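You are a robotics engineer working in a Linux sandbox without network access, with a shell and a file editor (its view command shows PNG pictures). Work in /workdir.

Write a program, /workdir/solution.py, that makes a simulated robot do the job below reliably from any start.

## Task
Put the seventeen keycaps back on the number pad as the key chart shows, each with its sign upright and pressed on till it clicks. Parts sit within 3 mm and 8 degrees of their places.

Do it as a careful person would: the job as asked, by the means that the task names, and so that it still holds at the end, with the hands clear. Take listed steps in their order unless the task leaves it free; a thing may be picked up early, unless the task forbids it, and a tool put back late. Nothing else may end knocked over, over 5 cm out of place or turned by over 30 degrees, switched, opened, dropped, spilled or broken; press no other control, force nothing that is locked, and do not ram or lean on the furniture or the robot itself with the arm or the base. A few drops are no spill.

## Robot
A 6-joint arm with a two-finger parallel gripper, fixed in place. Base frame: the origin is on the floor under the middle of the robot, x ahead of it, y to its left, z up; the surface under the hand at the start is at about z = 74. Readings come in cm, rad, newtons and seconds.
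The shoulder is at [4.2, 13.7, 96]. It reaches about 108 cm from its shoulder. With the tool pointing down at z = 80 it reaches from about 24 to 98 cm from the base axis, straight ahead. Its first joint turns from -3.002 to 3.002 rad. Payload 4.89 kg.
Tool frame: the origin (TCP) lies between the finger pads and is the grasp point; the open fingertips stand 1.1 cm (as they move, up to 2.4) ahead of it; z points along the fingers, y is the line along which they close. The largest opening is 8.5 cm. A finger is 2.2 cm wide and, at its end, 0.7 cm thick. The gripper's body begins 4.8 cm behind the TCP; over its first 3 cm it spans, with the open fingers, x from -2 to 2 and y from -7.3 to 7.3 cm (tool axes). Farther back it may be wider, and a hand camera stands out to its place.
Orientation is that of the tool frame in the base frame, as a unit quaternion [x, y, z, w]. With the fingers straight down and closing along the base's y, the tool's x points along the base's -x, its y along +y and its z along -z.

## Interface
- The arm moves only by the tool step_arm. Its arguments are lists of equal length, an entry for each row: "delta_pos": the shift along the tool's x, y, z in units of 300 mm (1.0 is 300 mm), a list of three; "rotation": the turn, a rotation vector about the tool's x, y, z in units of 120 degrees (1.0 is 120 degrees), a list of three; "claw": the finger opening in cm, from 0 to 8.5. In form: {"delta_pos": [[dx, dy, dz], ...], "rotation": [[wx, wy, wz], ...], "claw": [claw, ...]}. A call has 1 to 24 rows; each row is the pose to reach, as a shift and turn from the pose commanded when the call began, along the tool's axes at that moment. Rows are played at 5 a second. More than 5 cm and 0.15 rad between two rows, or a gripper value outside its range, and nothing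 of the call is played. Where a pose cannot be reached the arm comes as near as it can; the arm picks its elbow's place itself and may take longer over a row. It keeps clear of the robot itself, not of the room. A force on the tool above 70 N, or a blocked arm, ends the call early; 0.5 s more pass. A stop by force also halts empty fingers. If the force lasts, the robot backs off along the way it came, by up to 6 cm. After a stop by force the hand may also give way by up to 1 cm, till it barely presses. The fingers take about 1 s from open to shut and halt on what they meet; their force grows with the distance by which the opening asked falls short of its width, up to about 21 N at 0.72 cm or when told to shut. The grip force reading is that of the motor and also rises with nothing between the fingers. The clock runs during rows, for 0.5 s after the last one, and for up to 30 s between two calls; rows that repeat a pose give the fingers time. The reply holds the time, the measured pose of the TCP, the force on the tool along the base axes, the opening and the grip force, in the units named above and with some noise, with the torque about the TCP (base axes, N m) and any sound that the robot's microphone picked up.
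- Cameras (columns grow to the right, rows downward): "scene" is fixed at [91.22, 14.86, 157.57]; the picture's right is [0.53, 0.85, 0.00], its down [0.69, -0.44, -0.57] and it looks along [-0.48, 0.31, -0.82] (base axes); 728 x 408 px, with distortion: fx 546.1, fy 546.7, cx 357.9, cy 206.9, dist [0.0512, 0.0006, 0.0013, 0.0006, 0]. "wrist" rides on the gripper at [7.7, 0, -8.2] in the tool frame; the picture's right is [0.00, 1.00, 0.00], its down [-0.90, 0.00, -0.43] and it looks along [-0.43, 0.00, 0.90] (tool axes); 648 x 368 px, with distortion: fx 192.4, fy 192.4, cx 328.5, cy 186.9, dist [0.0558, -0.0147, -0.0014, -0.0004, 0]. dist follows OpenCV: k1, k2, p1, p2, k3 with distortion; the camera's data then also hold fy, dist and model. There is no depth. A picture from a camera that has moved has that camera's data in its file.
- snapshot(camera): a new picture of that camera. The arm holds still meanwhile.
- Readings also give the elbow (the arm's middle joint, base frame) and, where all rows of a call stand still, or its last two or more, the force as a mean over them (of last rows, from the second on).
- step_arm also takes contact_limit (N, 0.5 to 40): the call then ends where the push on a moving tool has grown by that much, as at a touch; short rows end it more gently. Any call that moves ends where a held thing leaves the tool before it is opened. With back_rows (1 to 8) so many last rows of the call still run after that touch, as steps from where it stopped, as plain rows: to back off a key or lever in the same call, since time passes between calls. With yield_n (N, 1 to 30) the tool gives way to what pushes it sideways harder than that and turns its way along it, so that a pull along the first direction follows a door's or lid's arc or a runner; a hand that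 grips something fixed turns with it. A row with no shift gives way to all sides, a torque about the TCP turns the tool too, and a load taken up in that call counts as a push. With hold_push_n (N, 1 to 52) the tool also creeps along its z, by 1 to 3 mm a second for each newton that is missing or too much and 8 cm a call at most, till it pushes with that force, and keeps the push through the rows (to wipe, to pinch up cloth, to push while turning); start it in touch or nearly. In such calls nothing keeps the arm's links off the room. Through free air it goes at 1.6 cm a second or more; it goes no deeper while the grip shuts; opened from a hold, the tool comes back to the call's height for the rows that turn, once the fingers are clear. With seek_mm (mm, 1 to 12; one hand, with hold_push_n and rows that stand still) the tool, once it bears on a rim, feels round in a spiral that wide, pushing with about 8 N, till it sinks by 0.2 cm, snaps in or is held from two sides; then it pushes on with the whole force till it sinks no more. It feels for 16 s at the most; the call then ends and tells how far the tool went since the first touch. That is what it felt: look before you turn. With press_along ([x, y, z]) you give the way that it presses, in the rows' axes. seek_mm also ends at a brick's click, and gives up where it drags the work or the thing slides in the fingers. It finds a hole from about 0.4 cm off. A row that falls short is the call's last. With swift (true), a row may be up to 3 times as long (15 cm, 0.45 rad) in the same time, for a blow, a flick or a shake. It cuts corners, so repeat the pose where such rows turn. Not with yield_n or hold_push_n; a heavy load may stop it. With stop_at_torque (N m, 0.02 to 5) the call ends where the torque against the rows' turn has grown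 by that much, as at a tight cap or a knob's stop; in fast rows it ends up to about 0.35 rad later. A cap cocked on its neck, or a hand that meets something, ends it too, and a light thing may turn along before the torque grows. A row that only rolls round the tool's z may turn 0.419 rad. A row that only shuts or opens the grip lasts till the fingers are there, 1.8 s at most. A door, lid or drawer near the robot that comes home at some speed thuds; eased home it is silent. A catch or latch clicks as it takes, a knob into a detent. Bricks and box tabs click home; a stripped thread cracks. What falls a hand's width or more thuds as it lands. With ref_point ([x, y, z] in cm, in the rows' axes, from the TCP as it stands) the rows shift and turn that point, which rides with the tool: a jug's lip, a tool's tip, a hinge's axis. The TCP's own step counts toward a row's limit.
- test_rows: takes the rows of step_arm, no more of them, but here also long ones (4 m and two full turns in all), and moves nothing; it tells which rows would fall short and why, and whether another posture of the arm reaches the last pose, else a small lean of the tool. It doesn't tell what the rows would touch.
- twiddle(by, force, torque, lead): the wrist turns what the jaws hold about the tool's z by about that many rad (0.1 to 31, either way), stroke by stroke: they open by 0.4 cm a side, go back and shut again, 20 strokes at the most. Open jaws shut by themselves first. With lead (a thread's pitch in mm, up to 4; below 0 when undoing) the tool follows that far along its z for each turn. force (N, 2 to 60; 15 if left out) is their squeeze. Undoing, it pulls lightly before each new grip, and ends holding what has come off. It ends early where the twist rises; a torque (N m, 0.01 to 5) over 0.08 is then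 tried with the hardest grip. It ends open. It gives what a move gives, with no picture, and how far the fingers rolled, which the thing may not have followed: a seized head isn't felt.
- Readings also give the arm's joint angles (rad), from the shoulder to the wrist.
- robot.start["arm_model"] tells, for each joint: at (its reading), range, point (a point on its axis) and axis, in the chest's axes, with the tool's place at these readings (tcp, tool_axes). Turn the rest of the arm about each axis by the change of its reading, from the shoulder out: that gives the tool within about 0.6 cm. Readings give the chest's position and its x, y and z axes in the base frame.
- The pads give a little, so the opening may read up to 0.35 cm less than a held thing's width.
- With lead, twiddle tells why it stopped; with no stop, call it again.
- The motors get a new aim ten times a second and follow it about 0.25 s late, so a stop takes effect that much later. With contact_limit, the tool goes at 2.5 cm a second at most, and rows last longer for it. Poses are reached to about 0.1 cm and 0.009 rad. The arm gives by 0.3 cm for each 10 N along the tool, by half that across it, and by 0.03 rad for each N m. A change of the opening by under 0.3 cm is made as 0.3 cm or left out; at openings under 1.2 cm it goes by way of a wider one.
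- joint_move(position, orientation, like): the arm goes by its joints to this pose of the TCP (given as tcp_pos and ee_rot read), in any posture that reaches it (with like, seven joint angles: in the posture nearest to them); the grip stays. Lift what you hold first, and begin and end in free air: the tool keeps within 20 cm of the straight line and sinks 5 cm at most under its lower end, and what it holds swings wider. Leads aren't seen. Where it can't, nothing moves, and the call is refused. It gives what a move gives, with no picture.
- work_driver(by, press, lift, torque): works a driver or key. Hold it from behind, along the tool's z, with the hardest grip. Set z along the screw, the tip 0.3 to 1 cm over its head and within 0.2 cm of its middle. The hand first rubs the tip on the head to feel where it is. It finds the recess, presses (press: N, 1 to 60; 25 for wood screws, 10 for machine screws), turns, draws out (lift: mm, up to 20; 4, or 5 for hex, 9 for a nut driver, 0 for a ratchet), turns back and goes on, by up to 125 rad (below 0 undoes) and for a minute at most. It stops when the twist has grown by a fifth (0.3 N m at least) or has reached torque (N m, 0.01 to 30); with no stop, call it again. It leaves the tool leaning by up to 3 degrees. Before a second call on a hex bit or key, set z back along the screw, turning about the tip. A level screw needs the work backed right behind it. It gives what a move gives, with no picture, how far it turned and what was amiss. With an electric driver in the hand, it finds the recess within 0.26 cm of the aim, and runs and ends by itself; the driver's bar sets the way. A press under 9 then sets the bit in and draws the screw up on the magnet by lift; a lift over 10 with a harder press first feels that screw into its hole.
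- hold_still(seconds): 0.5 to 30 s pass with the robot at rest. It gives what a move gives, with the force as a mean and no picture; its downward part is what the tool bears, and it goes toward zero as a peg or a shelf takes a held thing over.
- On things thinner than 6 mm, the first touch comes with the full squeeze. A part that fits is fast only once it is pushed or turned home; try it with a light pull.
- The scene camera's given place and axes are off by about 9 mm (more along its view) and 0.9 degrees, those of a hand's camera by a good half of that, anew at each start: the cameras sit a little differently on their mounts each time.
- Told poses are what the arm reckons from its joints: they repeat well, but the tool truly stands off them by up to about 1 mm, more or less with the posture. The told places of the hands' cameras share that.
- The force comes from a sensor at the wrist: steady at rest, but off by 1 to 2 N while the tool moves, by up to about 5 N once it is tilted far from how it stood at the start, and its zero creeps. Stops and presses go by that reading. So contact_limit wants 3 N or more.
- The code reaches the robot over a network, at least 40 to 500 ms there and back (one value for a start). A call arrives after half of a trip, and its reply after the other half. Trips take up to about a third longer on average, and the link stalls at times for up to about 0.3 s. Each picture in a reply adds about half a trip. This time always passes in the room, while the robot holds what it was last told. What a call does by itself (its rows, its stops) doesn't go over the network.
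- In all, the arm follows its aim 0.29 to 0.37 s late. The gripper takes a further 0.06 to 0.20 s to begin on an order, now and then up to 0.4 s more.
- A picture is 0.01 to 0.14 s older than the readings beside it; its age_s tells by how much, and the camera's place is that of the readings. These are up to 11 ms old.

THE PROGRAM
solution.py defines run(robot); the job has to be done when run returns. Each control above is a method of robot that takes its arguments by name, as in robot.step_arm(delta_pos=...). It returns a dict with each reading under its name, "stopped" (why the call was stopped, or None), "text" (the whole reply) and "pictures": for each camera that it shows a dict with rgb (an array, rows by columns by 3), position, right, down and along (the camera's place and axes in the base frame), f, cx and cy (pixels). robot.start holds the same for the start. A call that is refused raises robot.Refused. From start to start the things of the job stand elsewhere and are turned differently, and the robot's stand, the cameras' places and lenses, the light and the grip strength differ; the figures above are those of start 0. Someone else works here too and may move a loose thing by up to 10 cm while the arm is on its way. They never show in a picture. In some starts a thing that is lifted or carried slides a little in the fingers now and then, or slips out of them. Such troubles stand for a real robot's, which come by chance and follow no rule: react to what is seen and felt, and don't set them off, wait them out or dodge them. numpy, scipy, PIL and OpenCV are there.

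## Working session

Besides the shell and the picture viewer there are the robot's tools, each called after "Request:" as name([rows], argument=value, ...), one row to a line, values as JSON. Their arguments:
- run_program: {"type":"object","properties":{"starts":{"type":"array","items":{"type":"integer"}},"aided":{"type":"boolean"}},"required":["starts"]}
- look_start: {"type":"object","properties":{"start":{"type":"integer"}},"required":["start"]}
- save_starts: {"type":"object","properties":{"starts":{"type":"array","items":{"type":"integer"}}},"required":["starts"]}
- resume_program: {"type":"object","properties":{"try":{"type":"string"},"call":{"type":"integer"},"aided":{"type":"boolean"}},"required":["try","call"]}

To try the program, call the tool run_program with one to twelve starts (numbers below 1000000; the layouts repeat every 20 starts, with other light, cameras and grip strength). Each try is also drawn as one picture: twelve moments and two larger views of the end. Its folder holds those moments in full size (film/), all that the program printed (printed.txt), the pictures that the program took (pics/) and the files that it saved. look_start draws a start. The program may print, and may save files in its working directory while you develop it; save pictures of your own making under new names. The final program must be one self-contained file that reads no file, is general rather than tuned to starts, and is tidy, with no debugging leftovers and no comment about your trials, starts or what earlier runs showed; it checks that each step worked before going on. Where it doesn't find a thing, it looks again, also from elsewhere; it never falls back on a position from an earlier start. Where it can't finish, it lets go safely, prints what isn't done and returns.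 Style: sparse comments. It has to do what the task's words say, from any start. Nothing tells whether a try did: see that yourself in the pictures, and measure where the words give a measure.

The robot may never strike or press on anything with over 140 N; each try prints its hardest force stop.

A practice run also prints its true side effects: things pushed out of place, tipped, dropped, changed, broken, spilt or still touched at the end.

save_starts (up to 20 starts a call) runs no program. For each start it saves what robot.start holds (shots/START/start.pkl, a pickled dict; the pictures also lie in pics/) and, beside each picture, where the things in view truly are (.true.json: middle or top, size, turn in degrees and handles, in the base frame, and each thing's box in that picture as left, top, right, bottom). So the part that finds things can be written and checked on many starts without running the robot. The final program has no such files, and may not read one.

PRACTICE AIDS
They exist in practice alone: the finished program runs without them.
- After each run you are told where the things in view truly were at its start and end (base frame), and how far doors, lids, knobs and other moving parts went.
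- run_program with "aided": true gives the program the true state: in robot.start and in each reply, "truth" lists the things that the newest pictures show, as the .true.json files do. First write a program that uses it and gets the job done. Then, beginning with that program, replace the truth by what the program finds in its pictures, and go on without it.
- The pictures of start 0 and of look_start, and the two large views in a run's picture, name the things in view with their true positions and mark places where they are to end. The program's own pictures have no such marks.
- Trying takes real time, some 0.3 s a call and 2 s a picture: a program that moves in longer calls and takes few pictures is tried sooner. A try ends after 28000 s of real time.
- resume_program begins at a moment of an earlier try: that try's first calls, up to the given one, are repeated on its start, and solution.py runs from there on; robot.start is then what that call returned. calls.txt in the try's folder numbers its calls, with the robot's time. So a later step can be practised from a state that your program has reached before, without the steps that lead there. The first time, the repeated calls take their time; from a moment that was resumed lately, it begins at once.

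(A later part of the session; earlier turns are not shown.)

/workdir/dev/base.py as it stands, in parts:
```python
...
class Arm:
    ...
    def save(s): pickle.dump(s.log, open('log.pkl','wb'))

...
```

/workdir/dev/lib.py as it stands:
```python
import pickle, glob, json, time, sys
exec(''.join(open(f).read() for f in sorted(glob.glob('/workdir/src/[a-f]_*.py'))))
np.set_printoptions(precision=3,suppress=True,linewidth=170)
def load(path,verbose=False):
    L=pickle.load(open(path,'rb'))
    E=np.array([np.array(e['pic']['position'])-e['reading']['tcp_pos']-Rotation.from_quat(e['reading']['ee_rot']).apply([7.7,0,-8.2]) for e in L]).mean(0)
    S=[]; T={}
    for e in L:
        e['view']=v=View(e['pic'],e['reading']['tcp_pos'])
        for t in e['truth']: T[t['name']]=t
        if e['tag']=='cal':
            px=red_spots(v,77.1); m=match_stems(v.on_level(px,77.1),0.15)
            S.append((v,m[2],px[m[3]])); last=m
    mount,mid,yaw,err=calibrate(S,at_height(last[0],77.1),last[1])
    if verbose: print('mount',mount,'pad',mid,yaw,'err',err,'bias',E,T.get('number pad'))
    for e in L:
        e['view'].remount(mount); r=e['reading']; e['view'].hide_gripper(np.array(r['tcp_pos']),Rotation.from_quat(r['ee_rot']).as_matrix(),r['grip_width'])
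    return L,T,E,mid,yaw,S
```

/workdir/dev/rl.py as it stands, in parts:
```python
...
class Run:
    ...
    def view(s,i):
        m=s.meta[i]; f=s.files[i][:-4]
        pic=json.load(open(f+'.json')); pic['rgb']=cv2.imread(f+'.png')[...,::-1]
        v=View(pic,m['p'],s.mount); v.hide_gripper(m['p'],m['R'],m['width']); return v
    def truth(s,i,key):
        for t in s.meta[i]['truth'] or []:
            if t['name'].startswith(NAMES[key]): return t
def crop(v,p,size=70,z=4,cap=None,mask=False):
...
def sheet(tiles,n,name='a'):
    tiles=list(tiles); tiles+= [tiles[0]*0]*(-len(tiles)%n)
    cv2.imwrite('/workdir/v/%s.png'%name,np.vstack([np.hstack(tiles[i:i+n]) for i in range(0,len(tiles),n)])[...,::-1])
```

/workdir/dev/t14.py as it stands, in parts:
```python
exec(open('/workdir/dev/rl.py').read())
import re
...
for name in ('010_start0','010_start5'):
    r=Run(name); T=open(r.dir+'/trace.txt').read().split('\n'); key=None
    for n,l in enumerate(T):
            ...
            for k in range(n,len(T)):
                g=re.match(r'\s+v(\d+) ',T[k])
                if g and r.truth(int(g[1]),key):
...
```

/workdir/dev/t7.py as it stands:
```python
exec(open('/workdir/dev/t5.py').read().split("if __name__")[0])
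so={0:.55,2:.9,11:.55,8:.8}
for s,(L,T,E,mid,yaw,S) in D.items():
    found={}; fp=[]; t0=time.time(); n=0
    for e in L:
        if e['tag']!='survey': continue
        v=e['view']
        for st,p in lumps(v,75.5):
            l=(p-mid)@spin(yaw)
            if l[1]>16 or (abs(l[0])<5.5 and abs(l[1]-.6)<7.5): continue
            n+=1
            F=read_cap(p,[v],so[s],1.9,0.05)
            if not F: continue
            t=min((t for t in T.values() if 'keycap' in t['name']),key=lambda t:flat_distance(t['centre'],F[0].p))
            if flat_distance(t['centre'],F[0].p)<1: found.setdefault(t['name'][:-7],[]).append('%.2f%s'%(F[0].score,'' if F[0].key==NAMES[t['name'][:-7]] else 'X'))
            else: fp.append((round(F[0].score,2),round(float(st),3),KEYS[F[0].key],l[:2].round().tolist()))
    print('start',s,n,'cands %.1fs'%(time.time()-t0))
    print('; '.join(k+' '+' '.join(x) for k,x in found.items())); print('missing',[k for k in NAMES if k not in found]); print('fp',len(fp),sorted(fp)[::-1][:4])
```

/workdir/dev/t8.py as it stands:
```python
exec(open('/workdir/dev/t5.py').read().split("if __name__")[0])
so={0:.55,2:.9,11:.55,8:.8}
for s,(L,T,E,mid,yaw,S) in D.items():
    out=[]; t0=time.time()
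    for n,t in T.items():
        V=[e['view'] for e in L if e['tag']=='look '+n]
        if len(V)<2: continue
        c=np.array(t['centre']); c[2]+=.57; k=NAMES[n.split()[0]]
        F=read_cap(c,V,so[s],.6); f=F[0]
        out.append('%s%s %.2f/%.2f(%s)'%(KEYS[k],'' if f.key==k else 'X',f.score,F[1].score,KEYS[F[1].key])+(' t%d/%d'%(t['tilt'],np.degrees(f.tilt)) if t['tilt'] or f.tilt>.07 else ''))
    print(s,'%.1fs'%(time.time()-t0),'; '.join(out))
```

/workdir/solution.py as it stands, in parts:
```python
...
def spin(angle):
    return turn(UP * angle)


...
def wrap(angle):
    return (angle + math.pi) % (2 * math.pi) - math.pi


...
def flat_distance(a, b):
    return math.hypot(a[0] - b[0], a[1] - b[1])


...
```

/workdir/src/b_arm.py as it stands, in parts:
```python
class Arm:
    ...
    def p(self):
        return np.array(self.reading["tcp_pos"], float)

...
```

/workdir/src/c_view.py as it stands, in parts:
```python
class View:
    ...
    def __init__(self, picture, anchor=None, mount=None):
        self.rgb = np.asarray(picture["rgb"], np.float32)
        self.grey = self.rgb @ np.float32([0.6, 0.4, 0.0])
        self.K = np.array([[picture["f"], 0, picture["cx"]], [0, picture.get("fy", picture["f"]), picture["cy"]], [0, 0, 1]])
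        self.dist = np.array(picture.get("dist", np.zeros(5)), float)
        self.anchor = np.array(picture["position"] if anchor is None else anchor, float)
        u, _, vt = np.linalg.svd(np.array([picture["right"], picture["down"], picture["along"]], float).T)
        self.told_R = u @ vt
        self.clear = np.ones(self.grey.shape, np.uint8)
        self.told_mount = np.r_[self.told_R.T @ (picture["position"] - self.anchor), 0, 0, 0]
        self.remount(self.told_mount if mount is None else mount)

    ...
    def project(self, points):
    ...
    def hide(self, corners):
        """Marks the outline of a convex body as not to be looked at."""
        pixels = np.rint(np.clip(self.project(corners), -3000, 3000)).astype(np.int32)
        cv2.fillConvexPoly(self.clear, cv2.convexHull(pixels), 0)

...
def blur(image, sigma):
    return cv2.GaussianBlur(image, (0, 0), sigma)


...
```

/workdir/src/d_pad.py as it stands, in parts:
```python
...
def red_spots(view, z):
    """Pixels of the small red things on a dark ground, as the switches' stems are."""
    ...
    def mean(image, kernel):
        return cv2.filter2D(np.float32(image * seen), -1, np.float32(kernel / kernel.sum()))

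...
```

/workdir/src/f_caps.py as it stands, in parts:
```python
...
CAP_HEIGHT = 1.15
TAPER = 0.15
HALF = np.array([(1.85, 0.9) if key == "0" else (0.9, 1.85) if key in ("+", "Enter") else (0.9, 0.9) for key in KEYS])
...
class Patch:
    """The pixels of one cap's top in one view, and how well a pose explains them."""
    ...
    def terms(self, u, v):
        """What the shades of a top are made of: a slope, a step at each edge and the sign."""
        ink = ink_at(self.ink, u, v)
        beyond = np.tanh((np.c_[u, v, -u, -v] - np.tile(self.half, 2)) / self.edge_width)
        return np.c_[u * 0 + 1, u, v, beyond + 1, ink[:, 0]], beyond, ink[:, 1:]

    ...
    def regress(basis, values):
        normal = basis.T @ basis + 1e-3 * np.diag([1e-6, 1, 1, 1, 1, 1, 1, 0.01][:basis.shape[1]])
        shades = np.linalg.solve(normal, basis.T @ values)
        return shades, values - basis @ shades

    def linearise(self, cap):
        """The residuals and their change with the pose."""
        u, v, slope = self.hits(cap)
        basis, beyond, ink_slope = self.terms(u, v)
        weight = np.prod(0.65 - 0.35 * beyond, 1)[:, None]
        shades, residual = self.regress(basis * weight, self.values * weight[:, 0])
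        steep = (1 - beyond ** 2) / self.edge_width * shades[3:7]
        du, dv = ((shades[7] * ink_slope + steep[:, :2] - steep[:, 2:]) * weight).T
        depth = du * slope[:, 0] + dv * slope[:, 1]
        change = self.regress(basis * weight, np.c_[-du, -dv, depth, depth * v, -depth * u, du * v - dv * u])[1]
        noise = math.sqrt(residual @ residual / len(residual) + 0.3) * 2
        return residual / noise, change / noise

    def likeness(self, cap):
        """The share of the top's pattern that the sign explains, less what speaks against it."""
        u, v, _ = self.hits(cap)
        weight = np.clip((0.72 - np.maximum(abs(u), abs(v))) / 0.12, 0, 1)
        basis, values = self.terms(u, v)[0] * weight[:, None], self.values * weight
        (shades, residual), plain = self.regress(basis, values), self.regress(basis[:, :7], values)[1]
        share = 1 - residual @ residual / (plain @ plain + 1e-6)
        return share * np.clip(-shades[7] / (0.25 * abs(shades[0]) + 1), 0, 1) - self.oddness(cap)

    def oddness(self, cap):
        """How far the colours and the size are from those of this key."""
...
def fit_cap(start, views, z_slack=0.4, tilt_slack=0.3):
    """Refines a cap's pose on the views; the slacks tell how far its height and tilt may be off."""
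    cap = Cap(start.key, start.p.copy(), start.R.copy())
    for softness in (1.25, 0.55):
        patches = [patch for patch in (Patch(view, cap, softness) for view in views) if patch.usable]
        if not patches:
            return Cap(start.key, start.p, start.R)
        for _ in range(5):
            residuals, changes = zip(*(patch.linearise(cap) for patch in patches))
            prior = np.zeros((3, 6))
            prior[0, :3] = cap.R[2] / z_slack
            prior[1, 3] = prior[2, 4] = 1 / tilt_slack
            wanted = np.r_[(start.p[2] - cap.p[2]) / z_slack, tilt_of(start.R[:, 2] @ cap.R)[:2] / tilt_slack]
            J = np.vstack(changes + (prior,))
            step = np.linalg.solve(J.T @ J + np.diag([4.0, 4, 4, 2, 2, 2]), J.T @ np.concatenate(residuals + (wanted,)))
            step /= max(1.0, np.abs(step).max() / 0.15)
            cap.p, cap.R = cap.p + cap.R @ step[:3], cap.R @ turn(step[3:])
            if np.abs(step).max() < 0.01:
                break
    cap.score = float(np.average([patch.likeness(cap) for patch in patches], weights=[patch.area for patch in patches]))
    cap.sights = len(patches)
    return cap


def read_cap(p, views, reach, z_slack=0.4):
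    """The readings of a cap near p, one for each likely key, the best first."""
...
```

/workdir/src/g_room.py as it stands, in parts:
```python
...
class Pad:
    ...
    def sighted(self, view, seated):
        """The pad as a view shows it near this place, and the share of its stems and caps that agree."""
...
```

Request:
run_program(starts=[0,5], aided=true)

```text
start 0: the program ran to its end; ended at 352 s after 292 calls; force stops 0; side effects: none; picture: runs/011_start0/film.png
truly, at the start (base frame, cm): lock keycap middle [34.7, 49.0, 75.1], turned -37.0 degrees; slash keycap middle [27.2, 49.6, 74.9], turned 119.0 degrees; star keycap middle [73.4, 51.0, 74.6], turned -139.0 degrees; minus keycap middle [39.6, 49.4, 75.1], turned 114.0 degrees; seven keycap middle [19.4, 47.3, 74.6], turned 26.0 degrees; eight keycap middle [64.4, 58.3, 75.1], turned 178.0 degrees; nine keycap middle [36.2, 54.6, 75.1], turned 94.0 degrees; four keycap middle [80.2, 52.1, 74.6], turned -118.0 degrees; five keycap middle [35.8, 44.8, 75.1], turned -2.0 degrees; six keycap middle [68.1, 48.0, 75.1], turned -33.0 degrees; one keycap middle [59.9, 40.8, 74.9], turned 77.0 degrees; two keycap middle [48.3, 41.8, 75.1], turned -47.0 degrees; three keycap middle [35.0, 40.6, 74.9], turned -89.0 degrees; plus keycap middle [41.8, 60.5, 75.1], turned 59.0 degrees; enter keycap middle [56.2, 64.8, 75.1], turned -174.0 degrees; zero keycap middle [72.3, 63.0, 75.0], turned 84.0 degrees
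truly, at the end (base frame, cm): lock keycap middle [34.7, 49.0, 75.1], turned -37.0 degrees; slash keycap middle [27.1, 49.6, 74.9], turned 119.0 degrees; star keycap middle [73.4, 51.0, 74.6], turned -139.0 degrees; minus keycap middle [39.6, 49.4, 75.1], turned 114.0 degrees; seven keycap middle [19.4, 47.3, 74.6], turned 26.0 degrees; nine keycap middle [36.2, 54.6, 75.1], turned 94.0 degrees; four keycap middle [80.2, 52.1, 74.6], turned -118.0 degrees; six keycap middle [68.1, 48.0, 75.1], turned 0.0 degrees; one keycap middle [59.9, 40.8, 74.9], turned 77.0 degrees; two keycap middle [48.3, 41.8, 75.1], turned -47.0 degrees; plus keycap middle [41.8, 60.5, 75.1], turned 59.0 degrees; zero keycap middle [72.3, 63.0, 75.0], turned 84.0 degrees; dot keycap middle [64.2, 50.0, 75.1], turned -5.0 degrees; number pad middle [50.0, 51.3, 75.9], turned 0.0 degrees; teal kit board middle [50.0, 53.3, 74.2], turned 0.0 degrees; key chart middle [50.0, 77.8, 87.3], turned 0.0 degrees
0 d 0.9 h 0.4 [-0.  0.  2.] t0 w1.72 [0.  0.1 2.1] t0 w1.72 | end [-0.  0.] 0
1 d 0.4 h 0.4 [-0.  -0.   2.6] t0 w1.64 [ 0.  -0.   2.6] t0 w1.60 | end [0. 0.] 0
2 d 0.9 h 1.6 [0. 0. 2.] t0 w1.72 [ 0.  -0.   2.1] t0 w1.72 | end [-0.1 -0. ] 0
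3 d 0.4 h 1.6 [0.  0.  2.6] t0 w1.60 [-0.   0.   2.7] t0 w1.60 | end [-0.  0.] 0
4 d 0.9 h 0.4 [ 0.  -0.   2.1] t0 w1.72 [0. 0. 2.] t0 w1.72 | end [-0.   0.1] 0
5 d 0.4 h 0.4 [ 0.1 -0.   2.5] t0 w1.60 SLIP in move 5 | end [ 0.1 -1.1] 0
6 d 0.9 h 1.6 [0.  0.  2.2] t0 w1.72 [0.  0.  2.1] t0 w1.72 | end [0. 0.] 0
7 d 0.4 h 1.6 [ 0.1 -0.   2.6] t0 w1.60 [ 0.1 -0.   2.6] t0 w1.60 | end [-0.  -0.1] 0
8 d 0.9 h 0.4 [0.  0.1 2.1] t1 w1.72 [0.  0.  2.2] t0 w1.72 | end [ 0.  -0.1] 0
9 d 0.9 h 0.4 [-0.1  0.   2.1] t1 w1.72 [-0.   0.   2.1] t0 w1.72 | end [-0.   0.1] 0
10 d 0.9 h 1.6 [0.  0.  2.1] t1 w1.72 SLIP in move 2 | end [0.4 1.1] 0
11 d 0.9 h 1.6 [0.  0.  2.1] t0 w1.72 SLIP in move 5 | end [ 0.  -2.6] 0
12 d 0.9 h 0.4 [0.1 0.  2.1] t1 w1.72 [0.  0.  2.1] t1 w1.72 | end [-0. -0.] 0
13 d 0.9 h 0.4 [ 0.1 -0.   2.1] t0 w1.72 [ 0. -0.  2.] t0 w1.72 | end [ 0. -0.] 0
14 d 0.9 h 1.6 [-0.1 -0.   2. ] t0 w1.72 [-0.   0.   2.1] t0 w1.72 | end [0.  0.1] 0
15 d 0.9 h 1.6 [ 0.  -0.   2.1] t1 w1.72 [ 0.1 -0.   2.1] t0 w1.72 | end [ 0. -0.] 0

start 5: the program ran to its end; ended at 385 s after 295 calls; force stops 0; side effects: none; picture: runs/011_start5/film.png
truly, at the start (base frame, cm): lock keycap middle [40.8, 48.1, 75.1], turned -131.0 degrees; slash keycap middle [26.6, 46.8, 74.6], turned 57.0 degrees; star keycap middle [78.6, 42.2, 74.6], turned 128.0 degrees; minus keycap middle [32.2, 49.4, 75.1], turned -177.0 degrees; seven keycap middle [27.6, 38.4, 74.6], turned 81.0 degrees; eight keycap middle [60.4, 65.7, 75.0], turned -157.0 degrees; nine keycap middle [48.9, 61.1, 75.1], turned 108.0 degrees; four keycap middle [68.4, 35.2, 74.6], turned 114.0 degrees; five keycap middle [39.3, 42.5, 75.1], turned -78.0 degrees; six keycap middle [64.2, 48.7,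 75.1], turned 122.0 degrees; one keycap middle [50.7, 40.4, 74.9], turned -160.0 degrees; two keycap middle [63.4, 44.5, 75.1], turned -136.0 degrees; three keycap middle [44.3, 42.3, 75.1], turned 89.0 degrees; plus keycap middle [44.0, 61.1, 75.1], turned -121.0 degrees; enter keycap middle [58.4, 52.3, 75.1], turned 26.0 degrees; zero keycap middle [55.3, 60.7, 75.1], turned 12.0 degrees
truly, at the end (base frame, cm): lock keycap middle [40.8, 48.1, 75.1], turned -131.0 degrees; star keycap middle [78.6, 42.2, 74.6], turned 128.0 degrees; minus keycap middle [32.2, 49.4, 75.1], turned -177.0 degrees; eight keycap middle [60.4, 65.7, 75.0], turned -158.0 degrees; nine keycap middle [48.9, 61.1, 75.1], turned 108.0 degrees; four keycap middle [68.4, 35.2, 74.6], turned 114.0 degrees; five keycap middle [39.3, 42.5, 75.1], turned -78.0 degrees; six keycap middle [64.2, 48.7, 75.1], turned 90.0 degrees; one keycap middle [50.7, 40.4, 74.9], turned -161.0 degrees; two keycap middle [63.4, 44.5, 75.1], turned -136.0 degrees; three keycap middle [44.3, 42.3, 75.1], turned 89.0 degrees; plus keycap middle [44.0, 61.1, 75.1], turned -121.0 degrees; enter keycap middle [58.4, 52.3, 75.1], turned 26.0 degrees; zero keycap middle [55.3, 60.7, 75.1], turned 12.0 degrees; dot keycap middle [73.2, 65.3, 74.6], turned -55.0 degrees; number pad middle [50.0, 51.3, 75.9], turned 0.0 degrees
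0 d 0.9 h 0.4 SLIP in move 0 | end [3.5 8.7] 0
1 d 0.4 h 0.4 [-0.  -0.   2.6] t1 w1.65 [ 0.1 -0.   2.6] t1 w1.65 | end [ 0.  -0.1] 0
2 d 0.9 h 1.6 [-0.   0.   2.1] t0 w1.73 [-0.1  0.   2.1] t1 w1.73 | end [0.  0.1] 0
3 d 0.4 h 1.6 [-0.1  0.   2.5] t0 w1.65 [0.1 0.  2.6] t0 w1.65 | end [-0. -0.] 0
4 d 0.9 h 0.4 [ 0.  -0.   2.1] t1 w1.73 [-0.  -0.1  2.3] t0 w1.67 | end [-0.  0.] 0
5 d 0.4 h 0.4 [-0.  -0.1  2.6] t1 w1.65 [ 0.1 -0.   2.6] t1 w1.65 | end [ 0.  -0.1] 0
6 d 0.9 h 1.6 [0.  0.  2.1] t1 w1.73 [-0.  -0.   2.1] t1 w1.73 | end [ 0. -0.] 0
7 d 0.4 h 1.6 [-0.1 -0.   2.6] t1 w1.65 [-0.  -0.   2.6] t1 w1.65 | end [-0.  0.] 0
8 d 0.9 h 0.4 [-0.   0.   2.1] t1 w1.73 [-0.  -0.   2.1] t1 w1.73 | end [0. 0.] 0
9 d 0.9 h 0.4 [0.1 0.  2.1] t0 w1.73 [ 0.1 -0.   2.3] t0 w1.67 | end [ 0.  -0.1] 0
10 d 0.9 h 1.6 [ 0.  -0.1  2.1] t1 w1.73 [-0.1 -0.   2.1] t0 w1.73 | end [-0.1  0. ] 0
11 d 0.9 h 1.6 [-0.  -0.   2.1] t1 w1.73 [ 0.  -0.   2.1] t1 w1.73 | end [ 0. -0.] 0
12 d 0.9 h 0.4 [-0.   0.   2.1] t0 w1.73 [-0. -0.  2.] t0 w1.73 | end [ 0. -0.] 0
13 d 0.9 h 0.4 [0.  0.  2.1] t0 w1.73 [ 0.  -0.   2.1] t0 w1.73 | end [-0.  0.] 0
14 d 0.9 h 1.6 [-0.  -0.   2.2] t0 w1.73 [ 0.  -0.1  2.1] t1 w1.73 | end [0. 0.] 0
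15 d 0.9 h 1.6 [-0.  -0.1  2.1] t1 w1.73 [ 0.  -0.   2.1] t1 w1.73 | end [0. 0.] 0
```

```bash
cd /workdir; cat > dev/ex.py <<'E'
exec(open('/workdir/dev/rl.py').read())
import re
def examine_sets(name,limit=17):
    """first close look of each cap: views, key, true pose"""
    r=Run(name); T=open(r.dir+'/trace.txt').read().split('\n'); out={}
    for n,l in enumerate(T):
        g=re.match(r'\s+examine-> <(.+?) \[(.*?)\] tilt (\S+) yaw (\S+)',l)
        if not g: continue
        key=KEYS.index(g[1]); k=n
        while not T[k].strip().startswith('examine  '): k-=1
        I=[int(x[1]) for x in (re.match(r'\s+v(\d+) ',t) for t in T[k:n]) if x][:2]
        t=r.truth(I[1],key) if len(I)>1 else None
        if t and key not in out: out[key]=([r.view(i) for i in I],t,Cap(key,np.array(g[2].split(),float),spin(math.radians(float(g[4])))))
    return out
E
cat > dev/t15.py <<'E'
exec(open('/workdir/dev/ex.py').read())
for name in ('010_start1','010_start5','010_start0','010_start11'):
    X=examine_sets(name); rows=[]
    for key,(V,t,c) in X.items():
        f=fit_cap(c,V); row=[]
        for so in (0.25,0.4,0.55,0.8):
            row.append(np.mean([P.likeness(f) for P in (Patch(v,f,so) for v in V) if P.usable]))
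        row+=[Patch(v,f,.5).oddness(f) for v in V]+[P.likeness(f) if P.usable else 0 for P in (Patch(v,f,.4) for v in V)]
        rows.append(row)
    R=np.array(rows); print(name,len(R),R.mean(0),R.min(0),R.max(0)[4:6])
    if name=='010_start1': sheet([crop(V[j],c.p,50,4,fit_cap(c,V)) for j in (0,1) for V,t,c in list(X.values())[:9]],9)
E
python3 dev/t15.py; grep -h "sighted->" runs/010_start{1,11,0}/trace.txt | awk '{print $(NF-3)}' | sort -n | uniq -c | head -8; grep -h "find_chart" runs/010_start*/trace.txt; grep -h "touch_board->" runs/010_start*/trace.txt
```

```text
010_start1 16 [0.883 0.857 0.817 0.738 0.001 0.    0.883 0.831] [0.794 0.772 0.71  0.611 0.    0.    0.739 0.646] [0.009 0.002]
010_start5 16 [0.891 0.895 0.881 0.827 0.008 0.002 0.938 0.851] [0.726 0.765 0.775 0.754 0.    0.    0.76  0.643] [0.135 0.023]
010_start0 16 [0.887 0.892 0.88  0.83  0.01  0.004 0.942 0.841] [0.704 0.716 0.717 0.697 0.    0.    0.747 0.47 ] [0.153 0.032]
010_start11 16 [0.923 0.926 0.912 0.86  0.005 0.    0.943 0.909] [0.789 0.814 0.814 0.772 0.    0.    0.811 0.763] [0.06  0.002]
      7 -65.83
     12 55.79
     10 74.5
  find_chart-> <Block [45.43 77.76 83.88] [ 0.   -0.87  0.49] [33.9 15.   4. ]> <- [v8 v9] <Pad [50.05 50.8  74.5 ] -0.09>
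  find_chart-> <Block [39.53 83.56 84.  ] [-0.01 -0.88  0.47] [32.9 15.   4. ]> <- [v8 v9] <Pad [45.03 55.79 74.45] -0.12>
  find_chart-> <Block [ 38.12 -94.14  83.26] [-0.05  0.84  0.54] [36.1 15.   4. ]> <- [v8 v9] <Pad [ 35.05 -65.83  74.46] 180.22>
  find_chart-> <Block [44.66 78.08 83.93] [-0.05 -0.87  0.49] [32.5 15.   4. ]> <- [v8 v9] <Pad [50.   50.83 74.54] -0.17>
  touch_board-> 74.500
  touch_board-> 74.450
  touch_board-> 74.460
  touch_board-> 74.540
```

View /workdir/v/a.png

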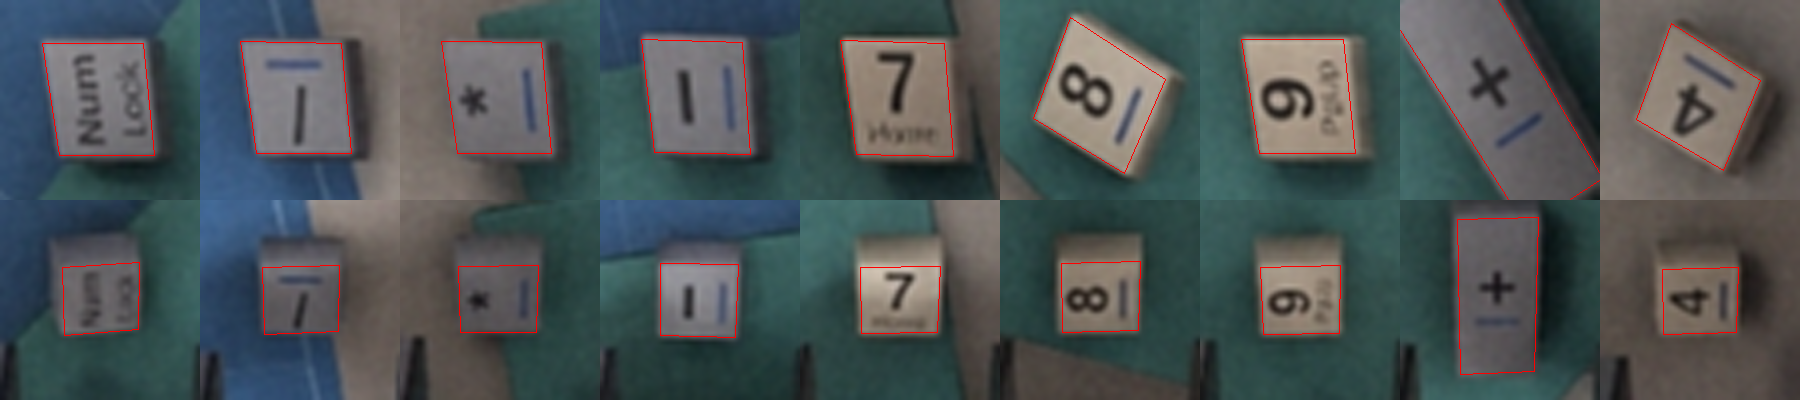

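```bash
cd /workdir; python3 - <<'E'
s=open('src/c_view.py').read()
s=s.replace("self.grey = self.rgb @ np.float32([0.6, 0.4, 0.0])","self.grey = blur(self.rgb @ np.float32([0.6, 0.4, 0.0]), 0.6)")
open('src/c_view.py','w').write(s)
s=open('src/f_caps.py').read()
s=s.replace("TAPER = 0.15","TAPER = 0.1").replace("for softness in (1.25, 0.55):","for softness in (1.35, 0.7):")
s=s.replace('''"""What the shades of a top are made of: a slope, a step at each edge and the sign."""''','''"""What the shades of a top are made of: a step at each edge, a smooth trend and the sign."""''')
s=s.replace("np.c_[u * 0 + 1, u, v, beyond + 1, ink[:, 0]]","np.c_[u * 0 + 1, beyond + 1, u, v, u * u, u * v, v * v, ink[:, 0]]")
s=s.replace("np.diag([1e-6, 1, 1, 1, 1, 1, 1, 0.01][:basis.shape[1]])","np.diag(([1e-6] + [1] * 9 + [0.01])[:basis.shape[1]])")
s=s.replace("shades[3:7]","shades[1:5]").replace("shades[7]","shades[-1]").replace("basis[:, :7]","basis[:, :-1]")
s=s.replace("np.clip((0.72 - np.maximum","np.clip((0.75 - np.maximum")
open('src/f_caps.py','w').write(s)
E
cat > dev/t15.py <<'E'
exec(open('/workdir/dev/ex.py').read())
XX={name:examine_sets(name) for name in ('010_start1','010_start5','010_start0','010_start11')}
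for name,X in XX.items():
    rows=[]
    for key,(V,t,c) in X.items():
        f=fit_cap(c,V); row=[]
        for so in (0.5,0.6,0.7,0.85):
            row.append(np.mean([P.likeness(f) for P in (Patch(v,f,so) for v in V) if P.usable]))
        F=read_cap(c.p,V,1.2); assert F[0].key==key
        row+=[F[0].score-F[1].score, np.degrees(f.tilt)*(t['tilt']==0), (f.p[2]-t['foot_top_z'][0]-1.15)*(t['tilt']==0)]
        rows.append(row)
    R=np.array(rows); print(name,len(R),R.mean(0),R.min(0),R.max(0)[5:])
tiles=[]
for name in ('010_start11','010_start5'):
    r=Run(name); V=[r.view(8),r.view(9)]; pad=Pad(*r.meta[8]['pad'])
    tiles+=[np.uint8(v.rgb) for v in V]
sheet(tiles,2)
E
python3 dev/t15.py; sed -i 's/,so\[s\]//g; s/V,so\b/V/' dev/t8.py dev/t7.py; sed -i 's/\[a-f\]_/[a-g]_/; s/v.on_level(px,77.1),0.15/v.on_level(px,77.1),range(17),0.15/' dev/lib.py; python3 dev/t8.py | cut -c1-420
```

```text
010_start1 16 [ 0.907  0.901  0.888  0.859  0.344  3.881 -0.067] [ 0.757  0.754  0.746  0.723  0.1    1.708 -0.142] [ 6.033 -0.004]
010_start5 16 [0.885 0.893 0.894 0.88  0.311 3.4   0.062] [0.738 0.76  0.773 0.764 0.122 0.    0.   ] [8.247 0.242]
010_start0 16 [ 0.871  0.88   0.883  0.872  0.334  2.653 -0.006] [ 0.644  0.656  0.664  0.666  0.108  0.    -0.218] [6.467 0.056]
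010_start11 16 [ 0.92   0.927  0.926  0.912  0.341  3.205 -0.031] [ 0.812  0.83   0.836  0.82   0.127  0.    -0.122] [9.782 0.013]
0 7.8s Num Lock 0.95/0.45(-); / 0.94/0.60(7) t15/20; * 0.96/0.81(.); - 0.96/0.50(*); 7 0.98/0.56(/); 8 0.93/0.79(6); 9 0.95/0.76(6); 5 0.94/0.73(6); 6 0.91/0.79(8); 1 0.93/0.50(3) t22/21; 2 0.96/0.58(8); 3 0.92/0.54(9) t20/23; + 0.96/0.64(*); Enter 0.80/-1.31(Num Lock)
2 9.2s Num Lock 0.94/0.42(/); / 0.91/0.54(-) t0/7; * 0.93/0.67(.) t16/15; - 0.94/0.48(*) t17/19; 7 0.96/0.59(/) t0/6; 8 0.92/0.78(6) t0/5; 9 0.93/0.73(6); 4 0.93/0.49(8); 5 0.89/0.72(6); 6 0.94/0.80(8) t19/20; 2 0.93/0.54(7) t0/4; 3 0.94/0.58(9) t19/21; + 0.91/0.68(*); Enter 0.86/0.33(Num Lock); 0 0.86/0.70(9)
11 9.8s Num Lock 0.93/0.39(/) t19/19; / 0.95/0.54(7); * 0.93/0.69(.) t0/4; - 0.96/0.56(*); 7 0.97/0.60(1); 8 0.93/0.80(6); 9 0.95/0.82(6); 4 0.96/0.52(6); 5 0.96/0.76(6); 6 0.93/0.79(8); 1 0.94/0.49(3); 2 0.93/0.49(8) t14/15; 3 0.96/0.58(9); + 0.84/0.54(*); Enter 0.90/-0.24(Num Lock); 0 0.88/0.64(9)
8 11.2s Num Lock 0.90/0.42(/); / 0.93/0.57(-); * 0.88/0.69(.) t0/5; - 0.96/0.54(*); 7 0.90/0.49(/) t24/24; 8 0.91/0.76(6); 9 0.91/0.72(6); 5 0.82/0.66(6); 6 0.90/0.80(8); 1 0.83/0.52(/); 2 0.94/0.54(7); 3 0.81/0.52(9) t0/5; + 0.87/0.66(*); Enter 0.82/0.61(Num Lock); 0 0.81/0.64(9)
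```

View /workdir/v/a.png

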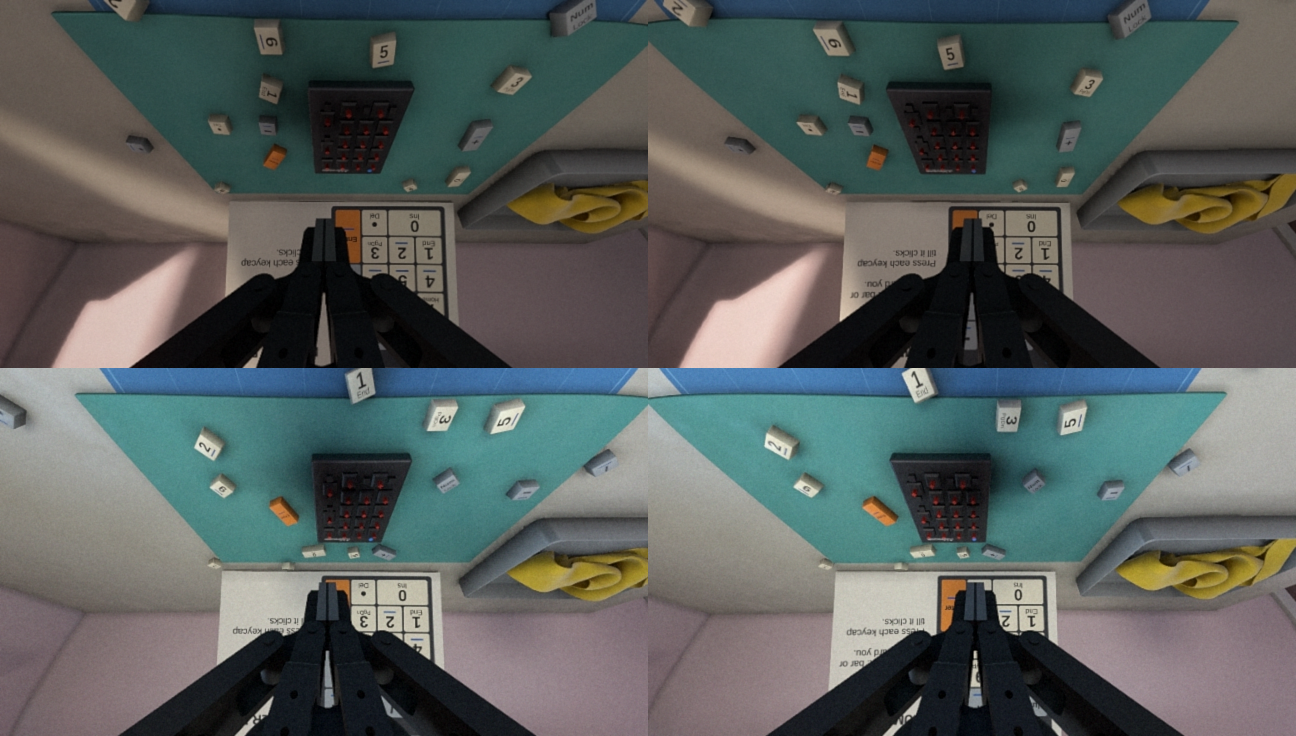

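```bash
cd /workdir; for s in 0 1 11 5; do echo "== $s"; grep -A3 "place-> True" runs/010_start$s/trace.txt | grep -E "fit_cap" | sed -E 's/.*fit_cap-> <([^[]*)\[(.*)\] tilt ([0-9]+) yaw ([-0-9.]+) s ([-0-9.]+).*<- <[^[]*\[([^]]*)\].*/\1|\2|\6|\3|\4|\5/' | python3 -c "
import sys,numpy as np
print('; '.join('%s %.2f t%s y%s s%s'%(a[0].strip(),np.linalg.norm(np.array(a[1].split(),float)-np.array(a[2].split(),float)),*a[3:]) for a in (l.strip().split('|') for l in sys.stdin)))"; grep -c "press-> True" runs/010_start$s/trace.txt;  grep -c "press-> False" runs/010_start$s/trace.txt; done; grep -B16 -m2 "press-> True" runs/010_start1/trace.txt | tail -18 | cut -c1-130; grep -h "sighted->" runs/010_start{1,11,0,5}/trace.txt | sed -E 's/.*> ([0-9.]+)\] <-.*/\1/' | sort -n | uniq -c | head -8
```

```text
== 0
9 0.02 t5 y-2.9 s0.79; 1 0.05 t3 y-3.3 s0.86; 2 0.04 t3 y-1.1 s0.84; 3 0.03 t4 y-3.0 s0.86; * 0.11 t3 y1.8 s0.82; - 0.06 t4 y2.5 s0.66; 8 0.09 t2 y-2.9 s0.86; 6 0.05 t5 y-3.3 s0.85; 7 0.04 t5 y-2.7 s0.84; 4 0.04 t5 y-1.5 s0.87
10
0
== 1
* 0.04 t4 y-1.5 s0.76; 8 0.04 t2 y1.2 s0.88; 9 0.08 t3 y1.7 s0.86; 4 0.04 t3 y1.2 s0.85; 5 0.02 t2 y0.7 s0.86; 6 0.05 t3 y-1.1 s0.78; 2 0.02 t1 y-2.1 s0.78; 1 0.02 t2 y-0.5 s0.83; 3 0.07 t3 y1.2 s0.86; - 0.07 t3 y-0.6 s0.82; 7 0.02 t4 y1.6 s0.84; / 0.05 t1 y-0.1 s0.80
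12
0
== 11
7 0.07 t5 y179.2 s0.92; 8 0.01 t4 y-177.2 s0.87; 9 0.06 t1 y-178.9 s0.87; 6 0.02 t1 y-178.4 s0.90; 2 0.07 t1 y178.6 s0.91; 3 0.02 t3 y-176.4 s0.88; 1 0.05 t1 y-178.9 s0.85
7
0
== 5
4 0.06 t1 y0.3 s0.88; 5 0.03 t16 y-10.9 s-0.03; 6 0.52 t16 y-30.8 s-0.08; 1 0.03 t3 y-0.1 s0.93; 2 0.19 t6 y6.4 s0.09; 3 0.16 t15 y-27.9 s0.33; 9 0.28 t23 y-22.2 s-0.08
2
0
--
    c244 t460 [44.04 57.66 80.56] F [-0.2, 0.3, 0.4] w 1.64 
    c245 t461 [44.09 57.75 80.62] F [-0.4, 0.2, 0.3] w 1.64 
    c246 t463 [44.07 57.67 80.15] F [0.1, 0.3, 0.5] w 1.64 
    c247 t465 [44.05 57.66 80.14] F [-0.4, 0.1, -0.1] w 2.39 
    c248 t466 [44.03 57.66 80.67] F [-0.2, 0.3, 0.1] w 2.39 
  place-> True
  v60 truth eight keycap [44.1, 57.7, 77.3] 0.0 0 [76.7, 77.9]
  fit_cap-> <8 [44.04 57.69 77.81] tilt 2 yaw 1.2 s 0.88/1> <- <8 [44.08 57.7  77.81] tilt 0 yaw -0.1 s 0.00/0> [v60]
  press  5
    c250 t467 [44.14 57.7  80.61] F [-0.4, 0.0, 0.3] w 0.0 
    c251 t468 [44.06 57.73 80.65] F [-0.4, 0.4, 0.0] w 0.0 
    c252 t470 [44.06 57.72 80.65] F [-0.2, -0.1, 0.1] w 0.0 
    c253 t471 [44.1  57.63 80.55] F [0.0, 0.1, 0.1] w 0.0 
    c254 t472 [44.12 57.69 80.21] F [-0.2, 0.4, 1.7] w 0.0 stopped in row 6: the force on the tool changed by as much a
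    c255 t474 [44.1  57.72 80.08] F [-1.9, -1.9, 11.1] w 0.0  heard: snap
    c256 t475 [44.09 57.73 80.24] F [-0.2, 0.2, 0.4] w 0.0 
  press-> True
     17 0.000
      3 0.176
      2 0.235
      5 0.600
      1 0.700
     11 0.706
     10 0.765
      1 0.800
```

```bash
cd /workdir; cat > dev/t16.py <<'E'
exec(open('/workdir/dev/rl.py').read())
tiles=[]
for name in ('010_start1','010_start11','010_start0'):
    r=Run(name); I=[i for i,m in enumerate(r.meta) if m['tag'][-1]=='place']; I=I[::max(1,len(I)//40)]; out=[]; pad=Pad(*r.meta[I[0]]['pad']); bad=0
    for i in I:
        m=r.meta[i]; v=r.view(i); v.hide(m['p']+box((-1.9,1.9),(-.9,.9),(2,3.15))@m['R'].T)
        q,share=pad.sighted(v,m['seated']); out.append((share,flat_distance(q.p,pad.p),np.degrees(q.yaw-pad.yaw)))
        if share<.7 and bad<2:
            bad+=1; im=v.rgb.copy()*1.6; im[v.clear==0]+=[0,0,50]
            im=np.uint8(np.clip(im,0,255)); px=red_spots(v,pad.p[2]+STEM_SEEN)
            for u in px: cv2.circle(im,tuple(np.int32(u)),6,(0,255,0),1)
            tiles.append(im[:300,130:530])
    O=np.array(out); print(name,np.sort(O[:,0]).round(2)[:14],'shift',O[:,1].mean(),O[:,1].max(),'yaw',abs(wrap(np.radians(O[:,2]))).max())
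sheet(tiles,4)
E
python3 dev/t16.py
```

```text
010_start1 [1. 1. 1. 1. 1. 1. 1. 1. 1. 1. 1. 1. 1. 1.] shift 0.04468676725285462 0.0805843155199582 yaw 0.006986296643497258
010_start11 [1. 1. 1. 1. 1. 1. 1. 1. 1. 1. 1. 1. 1. 1.] shift 0.0422056852601443 0.09778133600690511 yaw 0.0047619663599123285
010_start0 [0.89 1.   1.   1.   1.   1.   1.   1.   1.   1.   1.   1.   1.   1.  ] shift 0.037449120725668604 0.09611393127423701 yaw 0.012652984607560924Traceback (most recent call last):
  File "/workdir/dev/t16.py", line 14, in <module>
    sheet(tiles,4)
    ~~~~~^^^^^^^^^
  File "<string>", line 26, in sheet
IndexError: list index out of range
```

View /workdir/v/a.png

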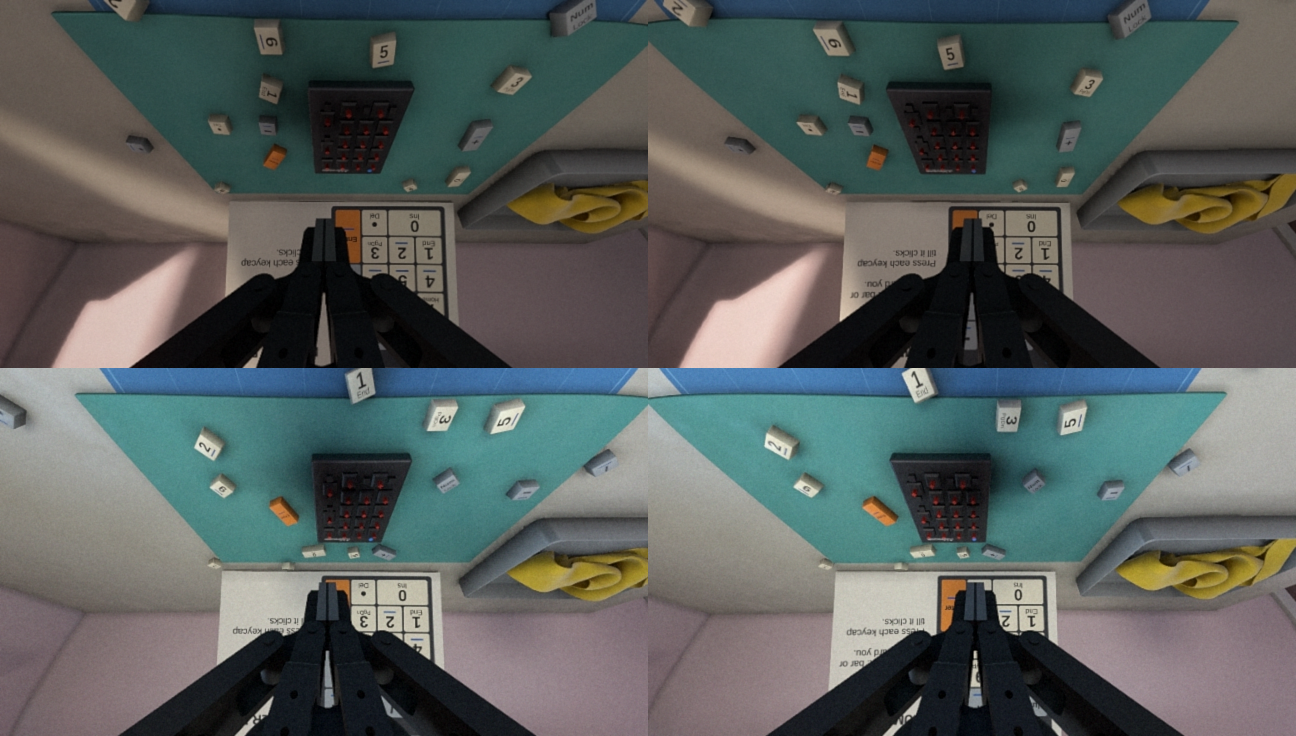

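```bash
cd /workdir; cat > dev/t17.py <<'E'
exec(open('/workdir/dev/ex.py').read())
acc={k:[] for k in range(17)}
vv,uu=(np.mgrid[0:56,0:56]-27.5)/40
for name in ('010_start1',):
    r=Run(name); T=open(r.dir+'/trace.txt').read().split('\n')
    for n,l in enumerate(T):
        g=re.match(r'\s+examine-> <(.+?) \[(.*?)\] tilt (\S+) yaw (\S+)',l)
        if not g or g[3]!='0': continue
        key=KEYS.index(g[1]); k=n
        if len(acc[key])>=12: continue
        while not T[k].strip().startswith('examine  '): k-=1
        I=[int(x[1]) for x in (re.match(r'\s+v(\d+) ',t) for t in T[k:n]) if x][:2]
        V=[r.view(i) for i in I]
        c=fit_cap(Cap(key,np.array(g[2].split(),float),spin(math.radians(float(g[4])))),V,.4,.001)
        v=V[0]; grey=v.rgb@np.float32([.6,.4,0]); uv=v.project(c.p+np.dstack([uu,-vv,0*uu])@c.R.T).astype(np.float32)
        im=cv2.remap(grey,uv[...,0],uv[...,1],cv2.INTER_CUBIC); acc[key].append(im/np.percentile(im,65))
A=[np.mean(acc[k],0) for k in range(17)]; print([len(acc[k]) for k in range(17)])
old=[cv2.resize(1-s[::-1][14:-14,14:-14]*.8,(56,56),interpolation=cv2.INTER_CUBIC) for s in SIGNS]
im=np.vstack([np.hstack(A),np.hstack(old),.5+np.hstack([(a-1)/(1-np.percentile(a,1))-(o-1)/(1-np.percentile(o,1)) for a,o in zip(A,old)])])
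np.save('v/capink.npy',np.array(A))
cv2.imwrite('v/a.png',np.uint8(np.clip(cv2.resize(im,None,fx=2,fy=2)*220,0,255)))
E
python3 dev/t17.py; cat dev/mkatlas.py
```

```text
[8, 12, 1, 5, 5, 1, 1, 12, 1, 1, 1, 3, 2, 3, 12, 12, 12]
import numpy as np, cv2, base64, sys, textwrap
def make(scale=0.335, dx=0.0, dy=0.0, write=True):
    ink=np.load('/workdir/v/ink_chart.npy').astype(np.float32); out=[]
    for m in ink:
        bg=cv2.GaussianBlur(cv2.morphologyEx(cv2.GaussianBlur(m,(0,0),2),cv2.MORPH_OPEN,np.ones((27,47))),(0,0),5)
        m=(m-bg)/(1-bg); near=cv2.dilate((m>0.22).astype(np.uint8),np.ones((11,11)))
        m=np.clip(m-0.025,0,1)*near/0.8
        k=0.05/(0.025*scale)
        m=cv2.GaussianBlur(m,(0,0),0.27*k)
        g=(np.arange(28)-13.5)*k; x,y=np.meshgrid(84+g-dx/0.025/scale,84+g+dy/0.025/scale)
        out.append(cv2.remap(m,np.float32(x),np.float32(y),cv2.INTER_LINEAR))
    A=np.clip(np.hstack(out),0,1); Q=(np.rint(A*15)*17).astype(np.uint8)
    if write:
        b=base64.b64encode(cv2.imencode('.png',Q,[cv2.IMWRITE_PNG_COMPRESSION,9,cv2.IMWRITE_PNG_STRATEGY,0])[1]).decode()
        open('/workdir/src/e_signs.py','w').write('\n# The ink of the seventeen signs, in the order of KEYS: a PNG strip at 20 pixels a cm.\nSIGN_STRIP = """\n'+'\n'.join(textwrap.wrap(b,116))+'\n"""\n')
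        cv2.imwrite('/workdir/v/b.png',cv2.resize(255-Q,None,fx=3,fy=3,interpolation=0)); print(len(b))
    return Q
if __name__=='__main__': make(*map(float,sys.argv[1:]))
```

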